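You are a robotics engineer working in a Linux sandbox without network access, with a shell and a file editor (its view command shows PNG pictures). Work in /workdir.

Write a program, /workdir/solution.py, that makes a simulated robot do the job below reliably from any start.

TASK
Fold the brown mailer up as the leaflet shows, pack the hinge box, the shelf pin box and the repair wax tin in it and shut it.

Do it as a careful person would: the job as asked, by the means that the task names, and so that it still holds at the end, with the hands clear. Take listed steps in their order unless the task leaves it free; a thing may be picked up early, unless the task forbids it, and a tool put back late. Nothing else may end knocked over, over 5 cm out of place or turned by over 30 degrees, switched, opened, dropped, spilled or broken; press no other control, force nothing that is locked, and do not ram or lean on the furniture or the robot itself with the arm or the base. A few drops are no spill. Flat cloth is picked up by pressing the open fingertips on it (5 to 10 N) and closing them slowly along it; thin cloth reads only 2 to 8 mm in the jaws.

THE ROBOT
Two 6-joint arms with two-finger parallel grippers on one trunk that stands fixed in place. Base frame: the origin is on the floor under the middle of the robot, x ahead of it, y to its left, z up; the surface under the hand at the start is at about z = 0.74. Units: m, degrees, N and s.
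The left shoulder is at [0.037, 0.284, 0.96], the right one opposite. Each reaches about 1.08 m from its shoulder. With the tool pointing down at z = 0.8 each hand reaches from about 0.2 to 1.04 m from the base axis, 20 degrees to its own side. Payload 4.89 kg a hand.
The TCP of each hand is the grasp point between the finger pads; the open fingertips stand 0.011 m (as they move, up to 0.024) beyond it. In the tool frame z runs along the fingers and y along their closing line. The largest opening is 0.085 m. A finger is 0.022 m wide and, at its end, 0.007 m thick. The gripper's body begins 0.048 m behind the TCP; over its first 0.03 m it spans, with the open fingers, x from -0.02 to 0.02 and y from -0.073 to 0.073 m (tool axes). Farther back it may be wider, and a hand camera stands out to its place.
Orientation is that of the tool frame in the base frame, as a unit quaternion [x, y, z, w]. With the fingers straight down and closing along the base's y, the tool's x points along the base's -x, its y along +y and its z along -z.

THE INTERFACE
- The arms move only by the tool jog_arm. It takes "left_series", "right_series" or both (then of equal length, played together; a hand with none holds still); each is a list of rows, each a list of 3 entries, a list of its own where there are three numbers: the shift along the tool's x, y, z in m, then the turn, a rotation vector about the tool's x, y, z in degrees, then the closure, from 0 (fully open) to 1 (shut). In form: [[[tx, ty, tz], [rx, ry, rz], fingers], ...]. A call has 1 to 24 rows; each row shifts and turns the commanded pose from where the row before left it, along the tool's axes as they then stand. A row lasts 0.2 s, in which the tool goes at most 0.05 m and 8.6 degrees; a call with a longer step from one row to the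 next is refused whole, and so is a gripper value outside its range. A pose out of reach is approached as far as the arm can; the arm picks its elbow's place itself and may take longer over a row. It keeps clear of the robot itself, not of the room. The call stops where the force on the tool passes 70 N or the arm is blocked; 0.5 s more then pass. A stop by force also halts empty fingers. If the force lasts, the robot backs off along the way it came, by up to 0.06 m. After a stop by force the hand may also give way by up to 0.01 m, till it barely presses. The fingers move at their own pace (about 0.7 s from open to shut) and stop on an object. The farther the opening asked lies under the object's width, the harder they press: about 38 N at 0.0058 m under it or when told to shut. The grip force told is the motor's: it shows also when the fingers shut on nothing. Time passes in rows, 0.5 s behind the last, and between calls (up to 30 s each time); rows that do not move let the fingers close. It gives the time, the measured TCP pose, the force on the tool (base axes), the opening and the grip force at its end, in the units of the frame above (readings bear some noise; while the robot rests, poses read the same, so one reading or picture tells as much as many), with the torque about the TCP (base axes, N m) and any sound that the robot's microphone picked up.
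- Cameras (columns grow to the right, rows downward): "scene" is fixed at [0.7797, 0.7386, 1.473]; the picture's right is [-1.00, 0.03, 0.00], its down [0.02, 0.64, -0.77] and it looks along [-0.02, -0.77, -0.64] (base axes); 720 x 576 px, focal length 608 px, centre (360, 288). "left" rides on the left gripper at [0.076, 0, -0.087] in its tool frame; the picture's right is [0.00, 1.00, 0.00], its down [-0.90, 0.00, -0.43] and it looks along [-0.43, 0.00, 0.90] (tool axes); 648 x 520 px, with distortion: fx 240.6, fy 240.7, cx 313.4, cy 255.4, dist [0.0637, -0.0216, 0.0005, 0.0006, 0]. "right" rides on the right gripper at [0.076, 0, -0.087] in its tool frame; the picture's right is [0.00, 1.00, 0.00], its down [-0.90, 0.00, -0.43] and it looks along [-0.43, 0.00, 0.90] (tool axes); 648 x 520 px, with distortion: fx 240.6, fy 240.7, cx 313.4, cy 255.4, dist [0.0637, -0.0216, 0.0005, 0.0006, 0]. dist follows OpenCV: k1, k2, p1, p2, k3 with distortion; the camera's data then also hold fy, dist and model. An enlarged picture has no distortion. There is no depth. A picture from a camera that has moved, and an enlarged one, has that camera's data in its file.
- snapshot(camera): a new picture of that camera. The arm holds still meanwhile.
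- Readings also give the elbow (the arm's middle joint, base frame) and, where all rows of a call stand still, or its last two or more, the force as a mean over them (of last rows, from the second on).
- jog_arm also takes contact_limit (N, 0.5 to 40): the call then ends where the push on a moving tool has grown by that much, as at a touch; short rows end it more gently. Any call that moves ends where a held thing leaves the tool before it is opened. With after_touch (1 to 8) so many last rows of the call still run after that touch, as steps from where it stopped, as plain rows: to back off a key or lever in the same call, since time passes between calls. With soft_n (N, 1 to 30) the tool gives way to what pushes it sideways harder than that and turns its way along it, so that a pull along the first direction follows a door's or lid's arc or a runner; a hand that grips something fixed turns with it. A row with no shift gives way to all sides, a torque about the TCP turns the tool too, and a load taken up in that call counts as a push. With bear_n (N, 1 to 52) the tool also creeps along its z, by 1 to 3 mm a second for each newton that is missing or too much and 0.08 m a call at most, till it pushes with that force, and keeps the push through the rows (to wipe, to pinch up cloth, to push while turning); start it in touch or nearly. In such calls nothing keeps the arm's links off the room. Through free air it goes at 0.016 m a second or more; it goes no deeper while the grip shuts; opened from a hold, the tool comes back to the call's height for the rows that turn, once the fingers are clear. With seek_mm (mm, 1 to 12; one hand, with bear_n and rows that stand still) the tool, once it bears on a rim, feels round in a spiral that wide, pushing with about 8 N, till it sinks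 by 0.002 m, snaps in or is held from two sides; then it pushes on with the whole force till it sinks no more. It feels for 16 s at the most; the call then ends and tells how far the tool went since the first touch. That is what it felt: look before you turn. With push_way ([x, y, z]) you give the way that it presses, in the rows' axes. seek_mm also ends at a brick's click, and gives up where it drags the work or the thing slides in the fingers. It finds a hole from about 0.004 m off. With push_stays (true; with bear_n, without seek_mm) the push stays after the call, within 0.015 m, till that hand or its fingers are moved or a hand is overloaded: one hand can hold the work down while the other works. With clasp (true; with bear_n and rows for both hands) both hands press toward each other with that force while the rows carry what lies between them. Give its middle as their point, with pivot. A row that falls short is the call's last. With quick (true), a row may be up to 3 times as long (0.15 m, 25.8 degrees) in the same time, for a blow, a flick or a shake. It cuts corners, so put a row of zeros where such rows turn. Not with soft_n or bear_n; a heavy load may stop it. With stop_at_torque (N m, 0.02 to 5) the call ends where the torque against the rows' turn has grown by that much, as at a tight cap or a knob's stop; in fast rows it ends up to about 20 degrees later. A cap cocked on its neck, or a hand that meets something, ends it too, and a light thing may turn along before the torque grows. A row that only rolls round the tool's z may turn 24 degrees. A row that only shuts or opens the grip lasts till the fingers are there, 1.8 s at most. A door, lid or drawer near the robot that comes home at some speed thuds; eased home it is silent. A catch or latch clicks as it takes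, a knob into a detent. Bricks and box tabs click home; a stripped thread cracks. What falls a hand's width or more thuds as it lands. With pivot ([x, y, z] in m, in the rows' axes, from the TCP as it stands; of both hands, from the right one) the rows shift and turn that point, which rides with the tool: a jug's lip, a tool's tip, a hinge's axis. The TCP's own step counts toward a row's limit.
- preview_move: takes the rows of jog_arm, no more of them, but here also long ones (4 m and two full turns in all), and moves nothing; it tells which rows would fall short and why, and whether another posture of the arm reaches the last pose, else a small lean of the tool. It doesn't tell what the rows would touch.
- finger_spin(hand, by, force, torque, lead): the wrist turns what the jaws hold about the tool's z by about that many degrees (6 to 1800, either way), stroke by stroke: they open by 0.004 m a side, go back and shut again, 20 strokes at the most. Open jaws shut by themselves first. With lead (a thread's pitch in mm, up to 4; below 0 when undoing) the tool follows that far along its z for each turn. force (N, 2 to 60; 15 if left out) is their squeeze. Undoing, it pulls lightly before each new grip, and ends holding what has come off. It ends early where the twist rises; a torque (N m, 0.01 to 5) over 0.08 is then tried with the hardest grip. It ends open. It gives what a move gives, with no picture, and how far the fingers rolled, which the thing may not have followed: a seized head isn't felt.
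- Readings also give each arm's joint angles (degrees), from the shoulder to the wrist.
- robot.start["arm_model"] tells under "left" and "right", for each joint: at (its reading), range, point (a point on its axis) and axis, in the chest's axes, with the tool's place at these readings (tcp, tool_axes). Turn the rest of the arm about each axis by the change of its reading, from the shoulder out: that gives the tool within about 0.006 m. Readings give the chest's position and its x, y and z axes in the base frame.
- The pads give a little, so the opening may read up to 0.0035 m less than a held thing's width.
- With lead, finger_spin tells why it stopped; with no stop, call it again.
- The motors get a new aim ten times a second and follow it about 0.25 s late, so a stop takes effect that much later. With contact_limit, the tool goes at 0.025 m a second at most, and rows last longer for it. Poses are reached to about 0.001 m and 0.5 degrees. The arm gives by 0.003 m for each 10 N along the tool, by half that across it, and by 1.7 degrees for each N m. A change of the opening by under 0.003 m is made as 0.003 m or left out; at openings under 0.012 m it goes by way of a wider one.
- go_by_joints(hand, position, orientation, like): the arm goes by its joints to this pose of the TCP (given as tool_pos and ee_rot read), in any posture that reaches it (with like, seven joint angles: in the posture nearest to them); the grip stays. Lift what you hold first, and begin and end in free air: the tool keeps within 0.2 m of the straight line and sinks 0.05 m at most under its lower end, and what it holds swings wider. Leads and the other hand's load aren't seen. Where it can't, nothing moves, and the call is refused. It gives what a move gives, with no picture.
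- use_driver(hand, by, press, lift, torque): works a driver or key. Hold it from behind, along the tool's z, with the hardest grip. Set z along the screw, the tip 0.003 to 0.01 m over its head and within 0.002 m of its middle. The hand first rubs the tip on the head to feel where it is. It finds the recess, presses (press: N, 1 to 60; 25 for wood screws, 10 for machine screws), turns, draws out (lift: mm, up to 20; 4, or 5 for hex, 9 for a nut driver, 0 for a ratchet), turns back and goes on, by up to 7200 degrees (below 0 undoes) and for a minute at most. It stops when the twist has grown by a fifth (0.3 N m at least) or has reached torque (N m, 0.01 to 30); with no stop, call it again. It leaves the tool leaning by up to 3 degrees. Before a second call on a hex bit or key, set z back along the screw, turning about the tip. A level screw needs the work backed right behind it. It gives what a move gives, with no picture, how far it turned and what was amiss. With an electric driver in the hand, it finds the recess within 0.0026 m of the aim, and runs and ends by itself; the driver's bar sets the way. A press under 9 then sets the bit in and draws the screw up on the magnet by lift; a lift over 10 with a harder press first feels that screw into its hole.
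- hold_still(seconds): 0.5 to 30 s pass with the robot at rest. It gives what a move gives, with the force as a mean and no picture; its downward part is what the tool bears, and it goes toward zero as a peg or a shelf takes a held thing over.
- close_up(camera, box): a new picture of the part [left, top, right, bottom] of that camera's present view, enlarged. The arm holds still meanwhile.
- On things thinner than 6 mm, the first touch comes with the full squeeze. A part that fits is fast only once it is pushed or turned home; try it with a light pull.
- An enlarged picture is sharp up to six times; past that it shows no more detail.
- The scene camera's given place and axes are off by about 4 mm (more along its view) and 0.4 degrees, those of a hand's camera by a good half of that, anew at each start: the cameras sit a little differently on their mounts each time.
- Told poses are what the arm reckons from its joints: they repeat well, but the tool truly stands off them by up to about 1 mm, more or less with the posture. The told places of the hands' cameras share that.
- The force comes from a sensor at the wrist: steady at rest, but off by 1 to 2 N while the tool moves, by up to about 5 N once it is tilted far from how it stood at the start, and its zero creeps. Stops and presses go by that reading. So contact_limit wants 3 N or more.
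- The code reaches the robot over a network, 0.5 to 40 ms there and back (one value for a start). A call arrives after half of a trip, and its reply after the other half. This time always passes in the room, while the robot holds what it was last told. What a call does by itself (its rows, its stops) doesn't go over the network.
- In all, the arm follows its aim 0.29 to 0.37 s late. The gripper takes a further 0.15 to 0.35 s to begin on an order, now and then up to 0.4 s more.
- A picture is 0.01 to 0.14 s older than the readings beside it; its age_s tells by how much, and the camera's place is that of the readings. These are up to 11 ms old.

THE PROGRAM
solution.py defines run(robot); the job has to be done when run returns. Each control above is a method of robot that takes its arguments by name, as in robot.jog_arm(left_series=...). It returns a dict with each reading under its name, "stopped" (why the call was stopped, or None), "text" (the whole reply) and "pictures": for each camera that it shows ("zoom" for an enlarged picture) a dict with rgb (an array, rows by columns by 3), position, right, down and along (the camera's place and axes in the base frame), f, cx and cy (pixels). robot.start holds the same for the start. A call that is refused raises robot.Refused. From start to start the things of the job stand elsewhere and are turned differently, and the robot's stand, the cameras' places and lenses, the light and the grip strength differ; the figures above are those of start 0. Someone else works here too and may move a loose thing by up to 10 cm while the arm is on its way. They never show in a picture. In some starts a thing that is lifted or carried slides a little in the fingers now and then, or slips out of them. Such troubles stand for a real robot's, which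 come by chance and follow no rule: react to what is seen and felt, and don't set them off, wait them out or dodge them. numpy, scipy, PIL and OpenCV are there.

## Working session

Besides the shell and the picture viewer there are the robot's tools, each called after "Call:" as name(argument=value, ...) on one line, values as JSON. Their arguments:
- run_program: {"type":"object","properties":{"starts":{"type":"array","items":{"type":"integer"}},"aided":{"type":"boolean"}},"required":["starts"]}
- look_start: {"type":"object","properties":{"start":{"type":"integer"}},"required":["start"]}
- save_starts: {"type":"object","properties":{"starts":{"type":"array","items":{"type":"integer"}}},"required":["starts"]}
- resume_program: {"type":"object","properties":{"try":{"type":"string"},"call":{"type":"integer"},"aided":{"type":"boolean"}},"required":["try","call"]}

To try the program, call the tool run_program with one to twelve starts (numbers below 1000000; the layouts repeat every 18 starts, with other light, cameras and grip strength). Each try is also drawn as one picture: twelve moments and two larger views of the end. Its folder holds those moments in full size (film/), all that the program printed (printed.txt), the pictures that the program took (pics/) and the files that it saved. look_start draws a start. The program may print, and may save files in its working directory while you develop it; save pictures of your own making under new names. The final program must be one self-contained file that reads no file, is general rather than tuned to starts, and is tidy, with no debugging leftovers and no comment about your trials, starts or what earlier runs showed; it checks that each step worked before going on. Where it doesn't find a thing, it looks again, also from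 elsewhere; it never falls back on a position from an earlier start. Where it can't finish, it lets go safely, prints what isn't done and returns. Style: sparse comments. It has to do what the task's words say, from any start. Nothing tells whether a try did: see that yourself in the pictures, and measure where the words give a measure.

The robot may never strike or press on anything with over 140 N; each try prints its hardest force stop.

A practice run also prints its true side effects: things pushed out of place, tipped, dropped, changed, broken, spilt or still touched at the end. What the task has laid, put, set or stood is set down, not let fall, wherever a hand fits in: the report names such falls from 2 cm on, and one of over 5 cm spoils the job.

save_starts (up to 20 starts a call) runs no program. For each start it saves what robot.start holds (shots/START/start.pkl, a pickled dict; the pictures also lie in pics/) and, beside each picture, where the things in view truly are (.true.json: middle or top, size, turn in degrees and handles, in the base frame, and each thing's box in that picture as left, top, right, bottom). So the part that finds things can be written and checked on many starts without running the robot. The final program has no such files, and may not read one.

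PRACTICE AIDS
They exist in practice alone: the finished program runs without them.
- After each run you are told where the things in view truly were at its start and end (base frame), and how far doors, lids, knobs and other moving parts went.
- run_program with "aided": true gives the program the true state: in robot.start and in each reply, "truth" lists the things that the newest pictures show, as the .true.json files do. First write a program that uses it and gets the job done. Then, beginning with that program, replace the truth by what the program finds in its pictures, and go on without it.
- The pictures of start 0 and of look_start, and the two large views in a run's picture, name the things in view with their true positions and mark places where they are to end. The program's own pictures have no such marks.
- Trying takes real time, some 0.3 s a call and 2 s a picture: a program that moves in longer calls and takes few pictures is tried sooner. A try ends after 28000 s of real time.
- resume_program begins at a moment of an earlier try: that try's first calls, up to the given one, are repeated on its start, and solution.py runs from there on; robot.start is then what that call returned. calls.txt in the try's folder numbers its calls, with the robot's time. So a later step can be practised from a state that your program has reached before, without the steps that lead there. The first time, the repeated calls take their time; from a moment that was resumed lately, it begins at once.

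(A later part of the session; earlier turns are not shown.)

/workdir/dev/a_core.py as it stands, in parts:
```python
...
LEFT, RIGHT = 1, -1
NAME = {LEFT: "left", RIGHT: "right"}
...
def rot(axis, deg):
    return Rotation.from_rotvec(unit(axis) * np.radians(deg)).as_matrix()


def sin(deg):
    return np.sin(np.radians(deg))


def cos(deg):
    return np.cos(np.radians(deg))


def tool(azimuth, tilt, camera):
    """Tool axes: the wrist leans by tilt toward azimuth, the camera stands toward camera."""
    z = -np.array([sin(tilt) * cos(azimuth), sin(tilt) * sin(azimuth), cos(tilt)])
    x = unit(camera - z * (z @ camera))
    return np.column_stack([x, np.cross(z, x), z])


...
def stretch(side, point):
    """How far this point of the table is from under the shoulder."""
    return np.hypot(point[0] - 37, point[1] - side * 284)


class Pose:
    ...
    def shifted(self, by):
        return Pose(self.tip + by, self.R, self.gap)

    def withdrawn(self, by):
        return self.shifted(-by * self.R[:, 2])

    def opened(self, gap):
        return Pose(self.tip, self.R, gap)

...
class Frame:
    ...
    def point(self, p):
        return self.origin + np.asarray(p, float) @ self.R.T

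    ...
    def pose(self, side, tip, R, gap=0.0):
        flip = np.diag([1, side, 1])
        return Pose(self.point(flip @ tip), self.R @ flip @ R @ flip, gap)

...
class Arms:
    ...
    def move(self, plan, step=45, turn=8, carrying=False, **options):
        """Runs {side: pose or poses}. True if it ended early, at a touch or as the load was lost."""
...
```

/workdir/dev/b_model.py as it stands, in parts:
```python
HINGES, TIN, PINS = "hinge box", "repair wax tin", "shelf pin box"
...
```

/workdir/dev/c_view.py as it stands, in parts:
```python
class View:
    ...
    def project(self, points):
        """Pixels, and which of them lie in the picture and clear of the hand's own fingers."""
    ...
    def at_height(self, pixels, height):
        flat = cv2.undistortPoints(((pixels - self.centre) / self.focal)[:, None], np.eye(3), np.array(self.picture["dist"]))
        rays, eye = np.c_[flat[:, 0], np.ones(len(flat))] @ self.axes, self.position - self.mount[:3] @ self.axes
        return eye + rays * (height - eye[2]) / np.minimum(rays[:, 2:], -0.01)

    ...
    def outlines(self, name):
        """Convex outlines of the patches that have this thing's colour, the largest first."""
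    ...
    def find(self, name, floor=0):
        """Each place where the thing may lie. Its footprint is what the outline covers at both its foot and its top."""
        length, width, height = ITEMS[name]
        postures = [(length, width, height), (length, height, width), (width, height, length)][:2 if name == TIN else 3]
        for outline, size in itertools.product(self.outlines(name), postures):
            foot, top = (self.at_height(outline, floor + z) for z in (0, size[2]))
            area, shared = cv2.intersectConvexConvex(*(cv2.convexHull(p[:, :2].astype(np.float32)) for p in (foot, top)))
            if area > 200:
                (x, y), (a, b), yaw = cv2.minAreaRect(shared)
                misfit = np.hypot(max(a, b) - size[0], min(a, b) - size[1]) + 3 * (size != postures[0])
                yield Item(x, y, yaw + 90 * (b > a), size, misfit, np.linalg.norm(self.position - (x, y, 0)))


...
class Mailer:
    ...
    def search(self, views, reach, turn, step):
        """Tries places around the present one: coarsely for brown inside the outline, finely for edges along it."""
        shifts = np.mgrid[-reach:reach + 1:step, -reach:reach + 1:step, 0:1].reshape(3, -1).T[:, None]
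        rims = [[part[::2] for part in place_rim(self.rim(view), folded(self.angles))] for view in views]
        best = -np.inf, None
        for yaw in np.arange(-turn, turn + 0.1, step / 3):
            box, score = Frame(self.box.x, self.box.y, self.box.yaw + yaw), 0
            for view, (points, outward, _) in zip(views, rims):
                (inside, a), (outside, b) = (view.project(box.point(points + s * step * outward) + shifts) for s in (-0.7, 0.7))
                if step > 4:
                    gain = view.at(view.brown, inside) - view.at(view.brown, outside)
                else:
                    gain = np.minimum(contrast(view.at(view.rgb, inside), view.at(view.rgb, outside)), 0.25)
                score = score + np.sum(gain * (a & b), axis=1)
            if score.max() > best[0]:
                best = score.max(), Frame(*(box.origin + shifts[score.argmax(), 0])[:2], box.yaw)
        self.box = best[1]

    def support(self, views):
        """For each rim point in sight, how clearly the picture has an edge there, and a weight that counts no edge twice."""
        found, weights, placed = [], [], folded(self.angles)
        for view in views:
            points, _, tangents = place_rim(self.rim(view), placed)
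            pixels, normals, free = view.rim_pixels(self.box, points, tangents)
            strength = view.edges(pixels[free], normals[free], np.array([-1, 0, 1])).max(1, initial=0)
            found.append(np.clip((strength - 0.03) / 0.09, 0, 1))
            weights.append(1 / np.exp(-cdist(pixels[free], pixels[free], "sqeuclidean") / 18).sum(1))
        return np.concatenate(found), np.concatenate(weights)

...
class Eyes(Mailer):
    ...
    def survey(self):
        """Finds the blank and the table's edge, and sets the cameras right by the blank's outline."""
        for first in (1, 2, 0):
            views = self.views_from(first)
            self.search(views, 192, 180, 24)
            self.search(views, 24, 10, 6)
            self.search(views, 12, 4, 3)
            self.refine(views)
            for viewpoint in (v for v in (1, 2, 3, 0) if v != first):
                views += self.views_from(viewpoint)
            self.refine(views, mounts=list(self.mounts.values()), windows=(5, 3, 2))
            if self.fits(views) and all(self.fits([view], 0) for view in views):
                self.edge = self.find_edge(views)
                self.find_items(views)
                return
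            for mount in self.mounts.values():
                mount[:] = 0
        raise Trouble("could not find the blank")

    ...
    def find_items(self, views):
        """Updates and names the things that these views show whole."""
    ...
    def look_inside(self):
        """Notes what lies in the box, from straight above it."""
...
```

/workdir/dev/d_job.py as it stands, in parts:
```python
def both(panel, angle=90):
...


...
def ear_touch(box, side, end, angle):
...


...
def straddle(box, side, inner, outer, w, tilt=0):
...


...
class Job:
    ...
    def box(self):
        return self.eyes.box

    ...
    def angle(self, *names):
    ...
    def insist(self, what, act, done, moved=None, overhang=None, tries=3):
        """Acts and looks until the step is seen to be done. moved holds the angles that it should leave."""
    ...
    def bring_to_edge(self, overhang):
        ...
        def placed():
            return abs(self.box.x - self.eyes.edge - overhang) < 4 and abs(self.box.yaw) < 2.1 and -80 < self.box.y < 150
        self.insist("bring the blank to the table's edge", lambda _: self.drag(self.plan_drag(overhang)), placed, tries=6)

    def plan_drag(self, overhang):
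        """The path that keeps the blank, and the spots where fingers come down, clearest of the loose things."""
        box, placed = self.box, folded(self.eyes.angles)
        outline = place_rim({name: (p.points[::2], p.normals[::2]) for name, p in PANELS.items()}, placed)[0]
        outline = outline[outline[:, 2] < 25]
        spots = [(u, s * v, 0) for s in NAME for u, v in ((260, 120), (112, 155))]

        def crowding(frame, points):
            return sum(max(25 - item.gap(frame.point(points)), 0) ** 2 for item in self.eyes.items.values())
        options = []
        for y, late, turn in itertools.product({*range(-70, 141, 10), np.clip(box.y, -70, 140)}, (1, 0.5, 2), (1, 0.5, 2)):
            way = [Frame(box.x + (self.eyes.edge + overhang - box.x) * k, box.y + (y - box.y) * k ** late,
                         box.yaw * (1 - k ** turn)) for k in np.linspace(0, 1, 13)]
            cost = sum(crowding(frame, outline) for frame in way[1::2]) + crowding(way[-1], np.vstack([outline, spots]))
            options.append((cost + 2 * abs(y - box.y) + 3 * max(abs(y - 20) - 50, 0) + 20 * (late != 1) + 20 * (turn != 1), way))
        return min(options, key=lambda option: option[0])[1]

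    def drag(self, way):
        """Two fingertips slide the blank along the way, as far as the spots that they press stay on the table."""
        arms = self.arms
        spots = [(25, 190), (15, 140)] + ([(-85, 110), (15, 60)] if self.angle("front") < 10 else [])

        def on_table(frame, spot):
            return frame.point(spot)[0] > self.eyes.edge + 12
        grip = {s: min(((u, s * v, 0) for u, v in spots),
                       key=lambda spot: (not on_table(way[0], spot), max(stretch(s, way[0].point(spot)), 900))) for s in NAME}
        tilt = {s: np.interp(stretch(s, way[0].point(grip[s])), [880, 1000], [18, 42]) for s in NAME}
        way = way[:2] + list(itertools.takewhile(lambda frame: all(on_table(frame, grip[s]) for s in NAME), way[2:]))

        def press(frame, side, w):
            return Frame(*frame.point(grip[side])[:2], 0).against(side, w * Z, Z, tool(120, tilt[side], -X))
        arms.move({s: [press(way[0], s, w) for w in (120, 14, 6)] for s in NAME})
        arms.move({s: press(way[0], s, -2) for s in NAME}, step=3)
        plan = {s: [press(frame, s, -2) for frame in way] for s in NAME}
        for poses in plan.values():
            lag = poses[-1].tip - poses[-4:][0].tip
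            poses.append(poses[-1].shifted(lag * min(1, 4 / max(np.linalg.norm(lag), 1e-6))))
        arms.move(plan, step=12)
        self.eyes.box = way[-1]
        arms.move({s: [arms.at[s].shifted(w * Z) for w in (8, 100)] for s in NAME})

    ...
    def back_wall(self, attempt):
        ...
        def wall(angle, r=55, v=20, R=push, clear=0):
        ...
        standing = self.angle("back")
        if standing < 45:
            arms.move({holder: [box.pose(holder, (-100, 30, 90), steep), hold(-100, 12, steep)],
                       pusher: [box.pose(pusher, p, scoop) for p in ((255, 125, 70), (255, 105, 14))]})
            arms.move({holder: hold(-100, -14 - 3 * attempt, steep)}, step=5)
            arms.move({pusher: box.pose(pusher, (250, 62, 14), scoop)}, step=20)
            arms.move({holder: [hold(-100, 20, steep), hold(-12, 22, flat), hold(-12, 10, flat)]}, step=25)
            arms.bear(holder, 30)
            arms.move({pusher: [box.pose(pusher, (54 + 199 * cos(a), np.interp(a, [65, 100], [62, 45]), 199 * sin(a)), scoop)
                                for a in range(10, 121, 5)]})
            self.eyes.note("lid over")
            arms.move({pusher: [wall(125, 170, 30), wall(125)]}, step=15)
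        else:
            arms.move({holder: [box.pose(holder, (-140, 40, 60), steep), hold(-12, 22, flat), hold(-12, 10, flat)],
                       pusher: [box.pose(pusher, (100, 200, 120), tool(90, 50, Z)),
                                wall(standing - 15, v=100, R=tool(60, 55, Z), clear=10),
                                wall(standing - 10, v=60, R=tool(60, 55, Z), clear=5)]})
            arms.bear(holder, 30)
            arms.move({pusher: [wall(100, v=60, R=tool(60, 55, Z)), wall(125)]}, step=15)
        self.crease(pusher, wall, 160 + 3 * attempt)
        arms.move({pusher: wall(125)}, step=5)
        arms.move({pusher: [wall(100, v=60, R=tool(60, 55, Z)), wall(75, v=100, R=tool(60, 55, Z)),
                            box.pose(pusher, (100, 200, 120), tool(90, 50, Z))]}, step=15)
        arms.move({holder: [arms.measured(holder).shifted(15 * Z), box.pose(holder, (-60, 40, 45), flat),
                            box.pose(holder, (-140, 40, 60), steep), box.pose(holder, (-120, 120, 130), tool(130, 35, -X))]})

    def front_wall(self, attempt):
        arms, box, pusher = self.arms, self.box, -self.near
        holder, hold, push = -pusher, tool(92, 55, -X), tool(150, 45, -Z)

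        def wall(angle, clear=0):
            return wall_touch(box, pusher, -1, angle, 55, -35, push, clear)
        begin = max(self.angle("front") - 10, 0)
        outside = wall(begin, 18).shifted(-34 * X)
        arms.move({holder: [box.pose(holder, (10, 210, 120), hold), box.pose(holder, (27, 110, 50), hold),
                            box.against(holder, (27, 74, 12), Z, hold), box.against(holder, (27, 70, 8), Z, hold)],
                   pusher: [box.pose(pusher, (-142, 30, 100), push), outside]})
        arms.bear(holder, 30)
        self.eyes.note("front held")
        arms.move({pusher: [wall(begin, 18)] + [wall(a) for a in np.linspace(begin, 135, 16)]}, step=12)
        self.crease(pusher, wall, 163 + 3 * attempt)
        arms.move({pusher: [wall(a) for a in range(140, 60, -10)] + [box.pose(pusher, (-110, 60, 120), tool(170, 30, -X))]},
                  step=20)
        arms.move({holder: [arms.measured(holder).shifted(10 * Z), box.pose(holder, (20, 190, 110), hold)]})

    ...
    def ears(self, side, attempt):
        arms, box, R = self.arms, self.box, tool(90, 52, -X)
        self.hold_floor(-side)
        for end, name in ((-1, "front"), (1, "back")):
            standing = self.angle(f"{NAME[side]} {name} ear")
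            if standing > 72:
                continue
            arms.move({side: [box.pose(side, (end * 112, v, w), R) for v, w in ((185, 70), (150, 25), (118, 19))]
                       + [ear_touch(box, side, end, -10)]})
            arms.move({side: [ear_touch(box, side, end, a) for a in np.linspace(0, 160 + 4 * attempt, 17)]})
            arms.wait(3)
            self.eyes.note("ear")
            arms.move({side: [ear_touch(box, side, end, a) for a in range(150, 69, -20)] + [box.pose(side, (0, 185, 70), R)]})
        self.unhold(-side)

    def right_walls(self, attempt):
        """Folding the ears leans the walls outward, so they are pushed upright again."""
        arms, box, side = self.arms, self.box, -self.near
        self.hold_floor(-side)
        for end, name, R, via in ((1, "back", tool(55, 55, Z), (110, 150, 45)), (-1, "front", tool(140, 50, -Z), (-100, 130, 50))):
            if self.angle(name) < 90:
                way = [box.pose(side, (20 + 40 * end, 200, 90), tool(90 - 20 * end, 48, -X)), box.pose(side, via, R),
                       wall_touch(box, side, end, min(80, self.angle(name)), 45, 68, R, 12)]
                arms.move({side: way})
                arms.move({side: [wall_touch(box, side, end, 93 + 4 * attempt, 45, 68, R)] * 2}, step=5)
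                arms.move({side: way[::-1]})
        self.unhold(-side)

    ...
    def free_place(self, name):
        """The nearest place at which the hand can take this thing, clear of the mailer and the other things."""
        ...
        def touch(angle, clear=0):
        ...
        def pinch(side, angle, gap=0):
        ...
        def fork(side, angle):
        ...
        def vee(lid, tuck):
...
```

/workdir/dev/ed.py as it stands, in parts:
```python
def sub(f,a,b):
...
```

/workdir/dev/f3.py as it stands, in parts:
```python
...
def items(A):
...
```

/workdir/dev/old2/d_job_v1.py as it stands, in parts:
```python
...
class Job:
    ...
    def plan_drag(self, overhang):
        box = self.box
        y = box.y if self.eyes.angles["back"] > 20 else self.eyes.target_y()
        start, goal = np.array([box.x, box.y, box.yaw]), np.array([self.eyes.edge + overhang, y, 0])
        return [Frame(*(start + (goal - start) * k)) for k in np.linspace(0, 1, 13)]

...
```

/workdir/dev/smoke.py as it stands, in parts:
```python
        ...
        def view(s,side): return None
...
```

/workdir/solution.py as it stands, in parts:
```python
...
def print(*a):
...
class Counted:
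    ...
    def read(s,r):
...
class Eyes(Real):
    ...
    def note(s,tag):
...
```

```bash
cd /workdir/dev; sed -n 291,560p d_job.py; cat sm.py smoke.py
```

```text
            if arms.clicks >= 4:
                return
        print("Not all four tabs were heard to click.")

    def packing_place(self):
        return Frame(max(self.eyes.edge + 75, 690), np.clip(self.box.y, -60, 120), 0)

    def carry_in(self, attempt):
        """Takes the box by its side walls and sets it wholly on the table."""
        arms, box, goal = self.arms, self.box, self.packing_place()
        arms.move({s: [straddle(box, s, 72, 107, w) for w in (110, 40)] + [straddle(box, s, 89.5, 89.5, 40)] * 3 for s in NAME}, step=25)
        arms.move({s: [straddle(frame, s, 89.5, 89.5, w) for frame, w in ((box, 43), (goal, 43), (goal, 40))]
                   for s in NAME}, step=15)
        self.eyes.box = goal
        arms.move({s: [straddle(goal, s, 72, 107, 40)] * 3 + [straddle(goal, s, 72, 107, 110)] for s in NAME})

    def shove(self, side, item, spot, goal, R, floor=0):
        """Slides a thing by pressing a fingertip on its top, at this spot in the mailer's axes."""
        arms = self.arms
        touch = self.box.against(side, (spot[0], side * spot[1], floor + item.size[2]), Z, R)
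        arms.move({side: [touch.withdrawn(170), touch.withdrawn(35)]})
        arms.move({side: touch}, step=4, contact_limit=5)
        pressed = arms.at[side].shifted(-4.5 * Z)
        arms.move({side: [pressed] * 2 + [pressed.shifted(goal - item.origin)] * 2}, step=8)
        self.eyes.note("shoved")
        lifted = arms.at[side].shifted(15 * Z)
        arms.move({side: [lifted, lifted.withdrawn(150)]})

    def hand_for(self, item):
        return LEFT if item.y > self.box.y else RIGHT

    def grasp(self, item):
        """Across the thing's width, the camera turned away from the mailer."""
        outward = -45 * self.hand_for(item)
        spot = Frame(item.x, item.y, 0 if item.round else (item.yaw - outward + 90) % 180 - 90 + outward)
        return spot.pose(LEFT, (0, 0, max(6, item.size[2] - 16)), tool(180, 7, -X), item.size[1] + 26)

    def free_place(self, name):
        """The nearest place at which the hand can take this thing, clear of the mailer and the other things."""
        eyes, item = self.eyes, self.eyes.items[name]
        side, grasp = self.hand_for(item), self.grasp(item)
        fingers = [grasp.R @ (x, s * (grasp.gap / 2 + y), 0) for s in NAME for x in (-11, 11) for y in (0, 7)]

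        def room(place):
            return min(side * self.box.local(place)[1] - 225, 885 - stretch(side, place), place[0] - eyes.edge,
                       *(other.gap(place + fingers) - 3 for other in eyes.items.values() if other is not item))
        if room(item.origin) > 0:
            return item.origin
        places = item.origin + np.mgrid[-150:151:10, -150:151:10, 0:1].reshape(3, -1).T
        return min(places[places[:, 0] > eyes.edge + 45],
                   key=lambda place: np.linalg.norm(place - item.origin) - 20 * min(room(place), 18))

    def hover(self, name):
        """Brings a hand over the thing, looking again until it lies where the hand is."""
        arms, eyes = self.arms, self.eyes
        for viewpoint in (2, 1, 3, 0):
            for _ in range(4 if name in eyes.items else 0):
                item, place = eyes.items[name], self.free_place(name)
                side = self.hand_for(item)
                if np.any(place != item.origin):
                    self.shove(side, item, self.box.local(item.origin), place, tool(115, 30, -X))
                    item = Item(*place[:2], item.yaw, item.size)
                above = self.grasp(item).shifted(125 * Z)
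                arms.move({side: [above.shifted(40 * Z), above, above, above]})
                if name not in eyes.find_items([eyes.view(side)]):
                    break
                if np.linalg.norm(eyes.items[name].origin - place) < 20 and np.all(self.free_place(name) == eyes.items[name].origin):
                    return side
            eyes.overlook()
            eyes.find_items(eyes.views_from(viewpoint))
            eyes.overlook()
        raise Trouble(f"could not find the {name}")

    def set_down(self, side, pose, slack):
        """Lowers the load and lets go, unless it touches more than slack above its place."""
        arms = self.arms
        arms.move({side: pose.shifted(-2 * Z)}, step=5, contact_limit=4, carrying=True)
        self.eyes.note("lowered")
        if arms.at[side].tip[2] > pose.tip[2] + slack and arms.width(side) > pose.gap + 0.7:
            return False
        free = arms.at[side].opened(pose.gap + 7)
        arms.move({side: [free] * 4 + [free.withdrawn(40)]}, step=12)
        return True

    def pack(self, name):
        arms, eyes, box, side = self.arms, self.eyes, self.box, self.hover(name)
        item, ((u, v), lean) = eyes.items[name], SLOTS[name]
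        width, grasp = item.size[1], self.grasp(item)
        arms.move({side: grasp.shifted(32 * Z)})
        if arms.move({side: grasp}, step=8, contact_limit=8):
            raise Trouble("the fingers met something")
        held, R, height = grasp.opened(width - 3), tool(180, 7, -X), grasp.tip[2]
        arms.move({side: [grasp.opened(width + 6)] + [held] * 3})
        self.eyes.note("gripped")
        if arms.width(side) < width - 2.3 or eyes.in_hand(side, name, height) is None:
            raise Trouble(f"the fingers missed the {name}")
        del eyes.items[name]
        way = [held.shifted(32 * Z)] + [box.pose(side, p, R, held.gap)
                                        for p in ((-20, 225, 40), (-20, 160, 110), (u - 22, side * v / 2, 110))]
        if arms.move({side: way + way[-1:] * 2}, carrying=True):
            raise Trouble(f"the {name} slipped out")
        offset = eyes.in_hand(side, name, height)
        self.eyes.note("carried")
        if offset is not None:
            down = box.pose(LEFT, (u + offset, v, height + 2.5 + width / 2 * abs(sin(lean))), rot(X, lean) @ R, held.gap)
            if arms.move({side: down.withdrawn(85)}, carrying=True):
                raise Trouble(f"the {name} slipped out")
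            if self.set_down(side, down, 25):
                return arms.move({side: down.withdrawn(120).shifted(box.R @ (-12, 0, 0)).opened(width + 4)})
        if not arms.move({side: way[::-1]}, carrying=True):
            self.set_down(side, held, np.inf)
        raise Trouble(f"the {name} sat badly in the fingers")

    def tidy(self):
        """Slides packed things off the places where the wings, the tuck flap or the next thing come down."""
        eyes = self.eyes
        for name in list(eyes.packed) * 2:
            box, item, ((u, v), _) = self.box, eyes.packed.get(name), SLOTS[name]
            if item:
                at, (du, dv) = box.local(item.origin), item.extent(box)
                goal = max(u, du - 43), np.clip(v, dv - 73, 73 - dv), 0
                crowding = len(eyes.packed) < len(ITEMS) and abs(at[1] - goal[1]) > 12
                if crowding or at[0] - du < -47 or abs(at[1]) + dv > 79.5:
                    holder = LEFT if at[1] > 0 else RIGHT
                    self.hold_rim(holder)
                    self.shove(-holder, item, np.clip(at, (-26, -66, 0), (26, 66, 0)), box.point(goal),
                               tool(110, np.clip(abs(at[1]) / 2, 8, 26), -X), floor=3)
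                    self.unhold(holder)
                    eyes.look({})

    def pack_next(self, attempt):
        self.tidy()
        self.pack(next(name for name in ITEMS if name not in self.eyes.packed))

    def fold_tuck(self, attempt):
        arms, box, holder, folder = self.arms, self.box, RIGHT, LEFT
        lean, R = self.angle("lid"), tool(90, 50, Z)
        lid = lid_frame(box, lean)

        def touch(angle, clear=0):
            tuck = tuck_frame(box, lean, angle)
            return box.against(folder, box.local(tuck.point((55.5 + clear, 15, 219.5))), box.R.T @ tuck.R @ X,
                               tool(np.interp(angle, [0, 90], [65, 100]), 50, -X))
        way = [box.pose(holder, (40, 210, 220), tool(90, 45, Z - X), 40), lid.pose(holder, (54, 160, 218), R, 40),
               lid.pose(holder, (54, 70, 143), R, 36), lid.pose(holder, (54, 58, 133), R, 30)]
        arms.move({holder: way[:3], folder: [box.pose(folder, (40, 210, 240), tool(90, 45, -X)),
                                             box.pose(folder, (110, 120, 250), tool(70, 50, -X)), touch(0, 25)]})
        arms.move({holder: [way[3]] + [way[3].opened(0)] * 3}, step=15)
        arms.move({folder: [touch(a) for a in range(0, 126 + 10 * attempt, 5)]})
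        self.eyes.note("tuck")
        arms.move({folder: [touch(a) for a in range(110, 49, -20)] + [touch(50, 30), box.pose(folder, (10, 190, 240), tool(90, 45, -X))]})
        arms.move({holder: [way[3]] * 3 + way[::-1]})

    def fold_wings(self, attempt):
        """Turns both wings in with a pinch, then squeezes them against the lid so that they stay square."""
        arms, box, R = self.arms, self.box, tool(90, 55, -Z)
        lid = lid_frame(box, self.angle("lid"))

        def pinch(side, angle, gap=0):
            return lid.pose(side, (54 - 30 * sin(angle), 82 + 30 * cos(angle), 122), tool(90 + angle, 55, -Z), gap)

        def fork(side, angle):
            front = 54 - 38 * sin(angle) + 1.5 * cos(angle)
            return lid.pose(side, ((front + 57) / 2, 88.3 + 38 * cos(angle) + 1.5 * sin(angle), 120), R, 57 - front)
        arms.move({s: [box.pose(s, (30, 210, 200), tool(90, 45, -X), 30), pinch(s, 0, 30).withdrawn(60)] for s in NAME})
        arms.move({s: [pinch(s, 0, 30)] + [pinch(s, 0)] * 3 for s in NAME}, step=25)
        arms.move({s: [pinch(s, a) for a in (*range(5, 91, 5), *range(80, 39, -10))] for s in NAME})
        arms.move({s: [pinch(s, 42, 24)] * 3 + [pinch(s, 42, 24).withdrawn(50)] for s in NAME}, step=25)
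        self.eyes.note("wings half")
        arms.move({s: [lid.pose(s, (20, 170, 160), tool(105, 55, -Z), 24), fork(s, 25)] for s in NAME})
        arms.move({s: [fork(s, a) for a in (*range(35, 96, 5), *range(100, 163, 4))] for s in NAME})
        arms.wait(3)
        self.eyes.note("wings")
        arms.move({s: [fork(s, a) for a in range(150, 69, -10)]
                   + [lid.pose(s, (35, 160, 160), R, 40), box.pose(s, (-10, 220, 190), tool(90, 35, -X), 30)] for s in NAME})

    def shut_lid(self, attempt):
        """One hand holds the rim; the other pinches lid and tuck flap together and steers the flap in."""
        arms, box, holder, closer = self.arms, self.box, RIGHT, LEFT
        lean = self.angle("lid")
        self.hold_rim(holder)

        def push(angle, r, tilt, gap, clear=0):
            """The rear finger on the lid."""
            finger = box.local(lid_frame(box, angle).point((55.5 + clear, 0, 68.5 + r)))
            return box.pose(closer, finger - gap / 2 * np.array([cos(tilt), 0, -sin(tilt)]), tool(0, tilt, Y), gap)

        def vee(lid, tuck):
            half = tuck / 2
            return tuck_frame(box, lid, half).pose(closer, (54 - 28 * sin(half) + 1.5 * cos(half), 0, 173.5),
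                                                   tool(0, 90, Y), 56 * cos(half) + 3 * sin(half))
        arms.move({closer: box.pose(closer, (0, 130, 240), tool(90, 15, Y - X), 85)})
        if lean < 68:
            behind, bend = push(lean, 91, 0, 85, 10), 130 + 4 * attempt
            arms.move({closer: behind.shifted(80 * Z)})
            arms.move({closer: behind}, step=20)
            arms.move({closer: [push(a, 91, np.interp(a, [-6, 46], [0, 11]), 85) for a in np.linspace(lean, 46, 14)]})
            arms.move({closer: [vee(46, 66)] * 3}, step=4)
            arms.move({closer: [vee(46, t) for t in np.linspace(66, bend, 12)] + [vee(46, bend)] * 3})
            self.eyes.note("vee")
            pinched = arms.width(closer)
            arms.move({closer: [vee(a, bend) for a in range(48, 69, 2)]})
            self.eyes.note("entered")
            if arms.width(closer) > pinched + 2.5:
                arms.move({closer: [vee(a, bend) for a in (60, 52, 44)] + [vee(40, 60)] * 3 + [vee(40, 60).withdrawn(70)]}, step=12)
                raise Trouble("the tuck flap met the front wall")
            arms.move({closer: [push(68, 77, -22, 34)] + [push(68, 77, -20, 64)] * 3}, step=6)
        else:
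            arms.move({closer: [push(68, 77, -20, 64, clear) for clear in (70, 15)]})
        home = 93 + attempt
        arms.move({closer: [push(a, 77, -20, 64) for a in (*range(71, home, 3), home, home, home)]}, step=6)
        self.eyes.note("shut")
        arms.move({closer: [push(80, 77, -20, 64), push(70, 77, -20, 70, 25)]}, step=8)
        arms.move({holder: [arms.measured(holder).shifted(w * Z) for w in (10, 50)]})

    def fold_box(self):
        angle, insist = self.angle, self.insist
        insist("raise the back wall", self.back_wall, lambda: angle("back") > 88,
               {"back": 94, "lid": -10, **both("back ear", -38)}, overhang=32)
        insist("raise the front wall", self.front_wall, lambda: angle("front") > 88,
               {"front": 93, **both("front ear", -38)}, overhang=32)
        for side in NAME:
            ears = {f"{NAME[side]} {end} ear": 88 for end in ("front", "back")}
            insist(f"fold the {NAME[side]} ears in", lambda n: self.ears(side, n), lambda: angle(*ears) > 72, ears)
        insist("stand the walls upright", self.right_walls, lambda: angle("back", "front") > 87, {"front": 91, "back": 92})
        insist("raise the side walls", self.outer_walls, lambda: angle(*both("outer")) > 27, both("outer", 38), overhang=22)
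        rolled = {**both("outer"), **both("top"), **both("inner")}
        insist("lock the side walls", self.roll_sides, lambda: angle(*both("outer")) > 83, rolled)
        self.press_tabs()
        self.eyes.angles.update(rolled, front=90, back=90, **both("front ear"), **both("back ear"))
        self.eyes.loose = {"lid"}

    def fill_box(self):
        self.insist("set the box in from the edge", self.carry_in,
                    lambda: abs(self.box.x - self.packing_place().x) < 15 and abs(self.box.yaw) < 6)
        self.eyes.filling = True
        self.insist("pack the three things", self.pack_next, lambda: len(self.eyes.packed) == len(ITEMS), tries=10)
        self.tidy()
        self.eyes.filling = False

    def shut_box(self):
        angle, insist = self.angle, self.insist
        insist("fold the tuck flap", self.fold_tuck, lambda: angle("tuck") > 45, {"tuck": 62, "lid": -6}, tries=2)
        insist("fold the wings in", self.fold_wings, lambda: angle(*both("wing")) > 75, both("wing"), tries=2)
        self.eyes.loose = set()
        insist("shut the lid", self.shut_lid, lambda: angle("lid") > 86, {"lid": 90, "tuck": 75})

    def run(self):
        self.eyes.survey()
        self.fold_box()
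        self.fill_box()
        self.shut_box()


def run(robot):
    job = Job(robot)
    try:
        job.run()
        print("The mailer is folded, packed and shut.")
    except Trouble as trouble:
        print(f"Not done: {trouble}.")
        job.retreat()
#!/usr/bin/env python3
"""short summary of runs: program prints, odd lines, last state"""
import sys,glob,re
for r in sys.argv[1:]:
  for d in sorted(glob.glob(f'/workdir/runs/{r}*')):
    L=open(d+'/log.txt').read().splitlines(); looks=[l for l in L if l.startswith('[')]
    print('==',d.split('/')[-1],len(looks),'looks',sum(l.count('click') for l in L),'clicks |',looks[-1][:90])
    for l in L:
        if l.startswith('>>>') or '!call' in l or ' err' in l or 'shoved' in l or 'thud' in l or re.search(r'\] c\d+ t\d+ [46]v',l) and 'pack' not in l: print('    ',l[:170])
    print('    ',[l for l in L if 'inside:' in l][-1:], [l.strip()[:60] for l in L if 'shut:' in l or 'vee:' in l])
"""smoke.py [retry] starts... : motion code against the IK mock, with made-up vision"""
import sys,types,numpy as np,mock,lay
src=''.join(open(f).read() for f in ('a_core.py','b_model.py','c_view.py','d_job.py'))
def build():
    m=types.ModuleType('sol'); exec(compile(src,'sol','exec'),m.__dict__); return m
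def go(n,retry=False,edge=None,shift=(0,0),ishift={},verbose=False):
    m=build(); D=lay.things(n); b=D['brown mailer']; edge=edge or (636 if n==16 else 585); R=mock.Mock(edge,0,n,verbose=verbose); f=np.float64; seen=set()
    _r=R.reply
    def reply():
        r=_r()
        for h in('left','right'):
            if 0.03<r[h+'_width']<0.05: r[h+'_width']+=0.003
        return r
    R.reply=reply
    class Eyes(m.Eyes):
        def note(s,t): pass
        def view(s,side): return None
        def survey(s):
            s.box=m.Frame(f(b['centre'][0]*1000+shift[0]),f(b['centre'][1]*1000+shift[1]),f((b['yaw']+270)%360-180)); s.edge=f(edge); s.angles={k:f(0) for k in s.angles}
            for v in (1,2,3,0): s.overlook(v)
            s.true={k:m.Item(D[k]['centre'][0]*1000+ishift.get(k,(0,0))[0],D[k]['centre'][1]*1000+ishift.get(k,(0,0))[1],D[k]['yaw'],m.ITEMS[k]) for k in m.ITEMS if k in D}; s.items=dict(s.true); R.mark('survey')
        def find_items(s,views):
            s.items.update(s.true); return set(s.true)
        def in_hand(s,side,name,grip): s.held=name; return f(0.5)
        def look(s,moved,ok=None):
            s.overlook(); R.mark(' '.join(moved)[:24] or 'look'); key=tuple(moved.items()); first=retry and key not in seen; seen.add(key)
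            for k,v in moved.items(): s.angles[k]=f(v if v<=0 or not first else v*(.75 if k in('back','front') else .45))
            if moved.get('back')==94 and not first: s.angles['back']=f(94)
            if retry and moved.get('right back ear')==88: s.angles['back']=s.angles['front']=f(82)
            if getattr(s,'held',None):
                (u,v),_=m.SLOTS[s.held]; p=s.box.point((u-12*retry,v*(1+.25*retry),0)); s.packed[s.held]=s.true[s.held]=m.Item(p[0],p[1],s.box.yaw,m.ITEMS[s.held]); s.held=None
            if s.filling:
                side=1 if s.box.y>0 else -1; s.arms.move({side:[s.box.pose(side,(-15,90,160),m.tool(90,12,-m.Y),30)]*3}); s.overlook(); R.mark('inside')
    m.Eyes=Eyes; sh=m.Job.shove
    def shove(s,side,item,spot,goal,*a,**k):
        sh(s,side,item,spot,goal,*a,**k); R.mark('shove'); E=s.eyes
        for nm,i in list(E.true.items()):
            if i is item:
                E.true[nm]=m.Item(goal[0],goal[1],i.yaw,i.size); sys.stderr.write('  shoved %s by %s\n'%(nm,np.round(goal-item.origin)))
                if nm in E.packed: E.packed[nm]=E.true[nm]
    m.Job.shove=shove
    sys.stderr.write('--- %d\n'%n); m.run(R); R.mark('end')
if __name__=='__main__':
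    for a in sys.argv[1:]:
        if a.isdigit(): go(int(a),'retry' in sys.argv)
```

```bash
cd /workdir/dev; cat ed.py; cp -r a_core.py b_model.py c_view.py d_job.py old3/ ; python3 - <<'E'
from ed import *
sub('c_view.py','''                self.find_items(views)
                return self.filling and self.look_inside()
''','''                self.find_items(views)
                if self.filling:
                    self.look_inside()
                return
''')
sub('d_job.py','''                return arms.move({side: down.withdrawn(120).shifted(box.R @ (-12, 0, 0)).opened(width + 4)})
''','''                arms.move({side: down.withdrawn(120).shifted(box.R @ (-12, 0, 0)).opened(width + 4)})
                return
''')
E
cat > fin.py <<'E'
#!/usr/bin/env python3
"""final build"""
s=''.join(open('/workdir/dev/'+f).read() for f in ('a_core.py','b_model.py','c_view.py','d_job.py'))
s=''.join(l for l in s.splitlines(True) if 'self.eyes.note(' not in l)
compile(s,'solution.py','exec'); open('/workdir/solution.py','w').write(s); print(len(s.splitlines()),'lines')
E
chmod +x fin.py; ./fin.py; awk 'length>120{print FILENAME": "FNR": "length}' a_core.py b_model.py c_view.py d_job.py; python3 -m pyflakes ../solution.py 2>&1 | head; python3 -m flake8 --version 2>&1 | head -1
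```

```text
def sub(f,a,b):
    s=open(f).read(); assert s.count(a)==1,(f,a,s.count(a)); open(f,'w').write(s.replace(a,b))
def between(f,a,b,new):
    s=open(f).read(); i=s.index(a); j=s.index(b,i) if b else len(s); open(f,'w').write(s[:i]+new+s[j:])
1140 lines
c_view.py: 38: 125
c_view.py: 79: 121
c_view.py: 124: 128
c_view.py: 135: 125
d_job.py: 94: 121
d_job.py: 95: 122
d_job.py: 107: 123
d_job.py: 111: 129
d_job.py: 122: 126
d_job.py: 165: 125
d_job.py: 181: 125
d_job.py: 198: 124
d_job.py: 229: 126
d_job.py: 236: 131
d_job.py: 301: 137
d_job.py: 357: 133
d_job.py: 395: 121
d_job.py: 442: 138
d_job.py: 466: 125
d_job.py: 496: 132
d_job.py: 516: 123
d_job.py: 517: 124
python3.13: No module named pyflakes
python3.13: No module named flake8
```

```bash
cd /workdir/dev; python3 lay.py 2>&1 | cut -c1-200; ls /workdir/runs | tail -12; df -h /workdir | tail -1; du -sh /workdir/runs
```

```text
 0  brown mai(694,-69,0) hinge box(736,-416,-179) shelf pin(815,-347,-83) repair wa(722,277,-57) [ 636.  187. 1007.] [ 619. -453. 1061.]
 1  brown mai(765,59,-8) hinge box(708,-312,-159) shelf pin(829,-246,-110) repair wa(724,410,-106) [576. 190. 999.] [ 657. -227. 1060.]
 2  brown mai(748,-52,25) hinge box(771,-334,-112) shelf pin(884,-322,-120) repair wa(782,356,-122) [ 547.  123. 1030.] [ 599. -371.  989.]
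 3  brown mai(765,82,34) hinge box(722,-293,91) shelf pin(833,-335,-65) repair wa(726,361,-69) [ 640.  263. 1010.] [ 657. -238. 1010.]
 4  brown mai(761,145,-34) hinge box(750,-184,131) shelf pin(864,-168,-58) repair wa(785,487,-115) [ 556.  284. 1040.] [ 533. -175. 1075.]
 5  brown mai(756,64,37) hinge box(722,-223,-93) shelf pin(810,-190,-71) repair wa(772,451,-87) [609. 281. 986.] [ 566. -180.  993.]
 6  brown mai(752,25,-13) hinge box(727,-299,-26) shelf pin(854,-289,-93) repair wa(772,395,-70) [ 672.  296. 1028.] [ 700. -382. 1014.]
 7  brown mai(767,144,-31) hinge box(675,-210,158) shelf pin(803,-228,-110) repair wa(781,414,-76) [578. 307. 978.] [ 543. -138. 1052.]
 8  brown mai(759,26,-30) hinge box(763,-322,155) shelf pin(887,-273,-83) repair wa(814,386,-93) [ 513.  226. 1074.] [ 644. -335. 1037.]
 9  brown mai(730,34,22) hinge box(700,-248,155) shelf pin(836,-264,-98) repair wa(723,375,-58) [ 631.  293. 1075.] [ 556. -219. 1055.]
10  brown mai(750,65,-11) hinge box(730,-240,-95) shelf pin(885,-269,-71) repair wa(769,367,-94) [639. 300. 991.] [ 620. -227.  988.]
11  brown mai(730,19,2) hinge box(714,-334,-46) shelf pin(849,-306,-106) repair wa(723,352,-93) [ 635.  300. 1027.] [ 688. -334. 1072.]
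12  brown mai(761,-34,-23) hinge box(720,-329,80) shelf pin(801,-320,-103) repair wa(784,372,-115) [ 569.  183. 1006.] [ 652. -326. 1058.]
13  brown mai(763,-30,-35) hinge box(715,-341,-145) shelf pin(816,-347,-78) repair wa(757,265,-56) [623. 198. 997.] [ 652. -446. 1013.]
14  brown mai(766,-57,14) hinge box(673,-356,-101) shelf pin(820,-344,-92) repair wa(739,365,-58) [561. 211. 986.] [ 681. -386.  992.]
15  brown mai(745,177,4) hinge box(710,-186,33) shelf pin(847,-217,-115) repair wa(744,463,-105) [ 581.  362. 1010.] [ 589. -134. 1076.]
16  brown mai(804,219,53) hinge box(721,-233,-145) shelf pin(876,-173,-84) repair wa(789,508,-94) [ 527.  351. 1059.] [ 538. -156.  998.]
17  brown mai(752,131,-15) hinge box(722,-279,-173) shelf pin(852,-197,-90) repair wa(719,460,-86) [ 565.  358. 1061.] [ 652. -282.  978.]
041_start0
041_start16
041_start3
041_start5
041_start6
041_start9
042_start0
042_start16
042_start3
042_start5
042_start6
042_start9
/dev/vda        252G  3.5G   78G   5% /
2.0G	/workdir/runs
```

```bash
cd /workdir/dev; python3 - <<'E'
from ed import *
f='c_view.py'
sub(f,'''        flat = cv2.undistortPoints(((pixels - self.centre) / self.focal)[:, None], np.eye(3), np.array(self.picture["dist"]))
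''','''        bent = (pixels - self.centre) / self.focal
        flat = cv2.undistortPoints(bent[:, None], np.eye(3), np.array(self.picture["dist"]))
''')
sub(f,'''        """Each place where the thing may lie. Its footprint is what the outline covers at both its foot and its top."""''',
 '''        """Each place where the thing may lie. Its footprint is what the outline covers at both foot and top."""''')
sub(f,'''        postures = [(length, width, height), (length, height, width), (width, height, length)][:2 if name == TIN else 3]
        for outline, size in itertools.product(self.outlines(name), postures):
            foot, top = (self.at_height(outline, floor + z) for z in (0, size[2]))
            area, shared = cv2.intersectConvexConvex(*(cv2.convexHull(p[:, :2].astype(np.float32)) for p in (foot, top)))
''','''        postures = [(length, width, height), (length, height, width)] + [(width, height, length)] * (name != TIN)
        for outline, size in itertools.product(self.outlines(name), postures):
            foot, top = (self.at_height(outline, floor + z)[:, :2].astype(np.float32) for z in (0, size[2]))
            area, shared = cv2.intersectConvexConvex(cv2.convexHull(foot), cv2.convexHull(top))
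''')
sub(f,'''                (inside, a), (outside, b) = (view.project(box.point(points + s * step * outward) + shifts) for s in (-0.7, 0.7))
''','''                (inside, a), (outside, b) = (view.project(box.point(points + s * step * outward) + shifts)
                                             for s in (-0.7, 0.7))
''')
sub(f,'''        """For each rim point in sight, how clearly the picture has an edge there, and a weight that counts no edge twice."""''',
 '''        """How clearly the pictures have an edge at each rim point, and weights that count no edge twice."""''')
f='d_job.py'
sub(f,'''            return abs(self.box.x - self.eyes.edge - overhang) < 4 and abs(self.box.yaw) < 2.1 and -80 < self.box.y < 150
        self.insist("bring the blank to the table's edge", lambda _: self.drag(self.plan_drag(overhang)), placed, tries=6)
''','''            box = self.box
            return abs(box.x - self.eyes.edge - overhang) < 4 and abs(box.yaw) < 2.1 and -80 < box.y < 150
        self.insist("bring the blank to the edge", lambda _: self.drag(self.plan_drag(overhang)), placed, tries=6)
''')
sub(f,'''        options = []
        for y, late, turn in itertools.product({*range(-70, 141, 10), np.clip(box.y, -70, 140)}, (1, 0.5, 2), (1, 0.5, 2)):
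''','''        options, goals, paces = [], {*range(-70, 141, 10), np.clip(box.y, -70, 140)}, (1, 0.5, 2)
        for y, late, turn in itertools.product(goals, paces, paces):
''')
sub(f,'''            cost = sum(crowding(frame, outline) for frame in way[1::2]) + crowding(way[-1], np.vstack([outline, spots]))
            options.append((cost + 2 * abs(y - box.y) + 3 * max(abs(y - 20) - 50, 0) + 20 * (late != 1) + 20 * (turn != 1), way))
''','''            cost = sum(crowding(frame, outline) for frame in way[1::2]) + crowding(way[-1], np.r_[outline, spots])
            cost += 2 * abs(y - box.y) + 3 * max(abs(y - 20) - 50, 0) + 20 * (late != 1) + 20 * (turn != 1)
            options.append((cost, way))
''')
sub(f,'''        grip = {s: min(((u, s * v, 0) for u, v in spots),
                       key=lambda spot: (not on_table(way[0], spot), max(stretch(s, way[0].point(spot)), 900))) for s in NAME}
''','''
        def best_spot(side):
            return min(((u, side * v, 0) for u, v in spots),
                       key=lambda spot: (not on_table(way[0], spot), max(stretch(side, way[0].point(spot)), 900)))
        grip = {s: best_spot(s) for s in NAME}
''')
sub(f,'''            arms.move({pusher: [box.pose(pusher, (54 + 199 * cos(a), np.interp(a, [65, 100], [62, 45]), 199 * sin(a)), scoop)
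                                for a in range(10, 121, 5)]})
''','''            arc = [(54 + 199 * cos(a), np.interp(a, [65, 100], [62, 45]), 199 * sin(a)) for a in range(10, 121, 5)]
            arms.move({pusher: [box.pose(pusher, point, scoop) for point in arc]})
''')
sub(f,'''                            box.pose(holder, (-140, 40, 60), steep), box.pose(holder, (-120, 120, 130), tool(130, 35, -X))]})
''','''                            box.pose(holder, (-140, 40, 60), steep),
                            box.pose(holder, (-120, 120, 130), tool(130, 35, -X))]})
''')
sub(f,'''        arms.move({pusher: [wall(a) for a in range(140, 60, -10)] + [box.pose(pusher, (-110, 60, 120), tool(170, 30, -X))]},
                  step=20)
''','''        away = box.pose(pusher, (-110, 60, 120), tool(170, 30, -X))
        arms.move({pusher: [wall(a) for a in range(140, 60, -10)] + [away]}, step=20)
''')
sub(f,'''            arms.move({side: [ear_touch(box, side, end, a) for a in range(150, 69, -20)] + [box.pose(side, (0, 185, 70), R)]})
''','''            arms.move({side: [ear_touch(box, side, end, a) for a in range(150, 69, -20)]
                       + [box.pose(side, (0, 185, 70), R)]})
''')
sub(f,'''        for end, name, R, via in ((1, "back", tool(55, 55, Z), (110, 150, 45)), (-1, "front", tool(140, 50, -Z), (-100, 130, 50))):
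''','''        for end, name, R, via in ((1, "back", tool(55, 55, Z), (110, 150, 45)),
                                  (-1, "front", tool(140, 50, -Z), (-100, 130, 50))):
''')
sub(f,'''        arms.move({s: [straddle(box, s, 72, 107, w) for w in (110, 40)] + [straddle(box, s, 89.5, 89.5, 40)] * 3 for s in NAME}, step=25)
''','''        arms.move({s: [straddle(box, s, 72, 107, w) for w in (110, 40)] + [straddle(box, s, 89.5, 89.5, 40)] * 3
                   for s in NAME}, step=25)
''')
sub(f,'''                if np.linalg.norm(eyes.items[name].origin - place) < 20 and np.all(self.free_place(name) == eyes.items[name].origin):
''','''                found = eyes.items[name].origin
                if np.linalg.norm(found - place) < 20 and np.all(self.free_place(name) == found):
''')
sub(f,'''            down = box.pose(LEFT, (u + offset, v, height + 2.5 + width / 2 * abs(sin(lean))), rot(X, lean) @ R, held.gap)
''','''            slot = u + offset, v, height + 2.5 + width / 2 * abs(sin(lean))
            down = box.pose(LEFT, slot, rot(X, lean) @ R, held.gap)
''')
sub(f,'''        arms.move({folder: [touch(a) for a in range(110, 49, -20)] + [touch(50, 30), box.pose(folder, (10, 190, 240), tool(90, 45, -X))]})
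''','''        arms.move({folder: [touch(a) for a in range(110, 49, -20)]
                   + [touch(50, 30), box.pose(folder, (10, 190, 240), tool(90, 45, -X))]})
''')
sub(f,'''        arms.move({s: [box.pose(s, (30, 210, 200), tool(90, 45, -X), 30), pinch(s, 0, 30).withdrawn(60)] for s in NAME})
''','''        arms.move({s: [box.pose(s, (30, 210, 200), tool(90, 45, -X), 30), pinch(s, 0, 30).withdrawn(60)]
                   for s in NAME})
''')
sub(f,'''        arms.move({s: [fork(s, a) for a in range(150, 69, -10)]
                   + [lid.pose(s, (35, 160, 160), R, 40), box.pose(s, (-10, 220, 190), tool(90, 35, -X), 30)] for s in NAME})
''','''        arms.move({s: [fork(s, a) for a in range(150, 69, -10)]
                   + [lid.pose(s, (35, 160, 160), R, 40), box.pose(s, (-10, 220, 190), tool(90, 35, -X), 30)]
                   for s in NAME})
''')
sub(f,'''                arms.move({closer: [vee(a, bend) for a in (60, 52, 44)] + [vee(40, 60)] * 3 + [vee(40, 60).withdrawn(70)]}, step=12)
''','''                arms.move({closer: [vee(a, bend) for a in (60, 52, 44)] + [vee(40, 60)] * 3
                           + [vee(40, 60).withdrawn(70)]}, step=12)
''')
sub(f,'''        insist("stand the walls upright", self.right_walls, lambda: angle("back", "front") > 87, {"front": 91, "back": 92})
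        insist("raise the side walls", self.outer_walls, lambda: angle(*both("outer")) > 27, both("outer", 38), overhang=22)
''','''        insist("stand the walls upright", self.right_walls, lambda: angle("back", "front") > 87,
               {"front": 91, "back": 92})
        insist("raise the side walls", self.outer_walls, lambda: angle(*both("outer")) > 27,
               both("outer", 38), overhang=22)
''')
E
awk 'length>120{print FILENAME": "FNR": "length}' a_core.py b_model.py c_view.py d_job.py; timeout 560 python3 smoke.py 16 4 13 2>&1 | cut -c1-170 | tail -70
```

```text
--- 16
--- 4
--- 13
Not all four tabs were heard to click.
The mailer is folded, packed and shut.
Not all four tabs were heard to click.
The mailer is folded, packed and shut.
Not all four tabs were heard to click.
The mailer is folded, packed and shut.
```

```bash
cd /workdir/dev; ./mk.py
```

```text
(no output)
```

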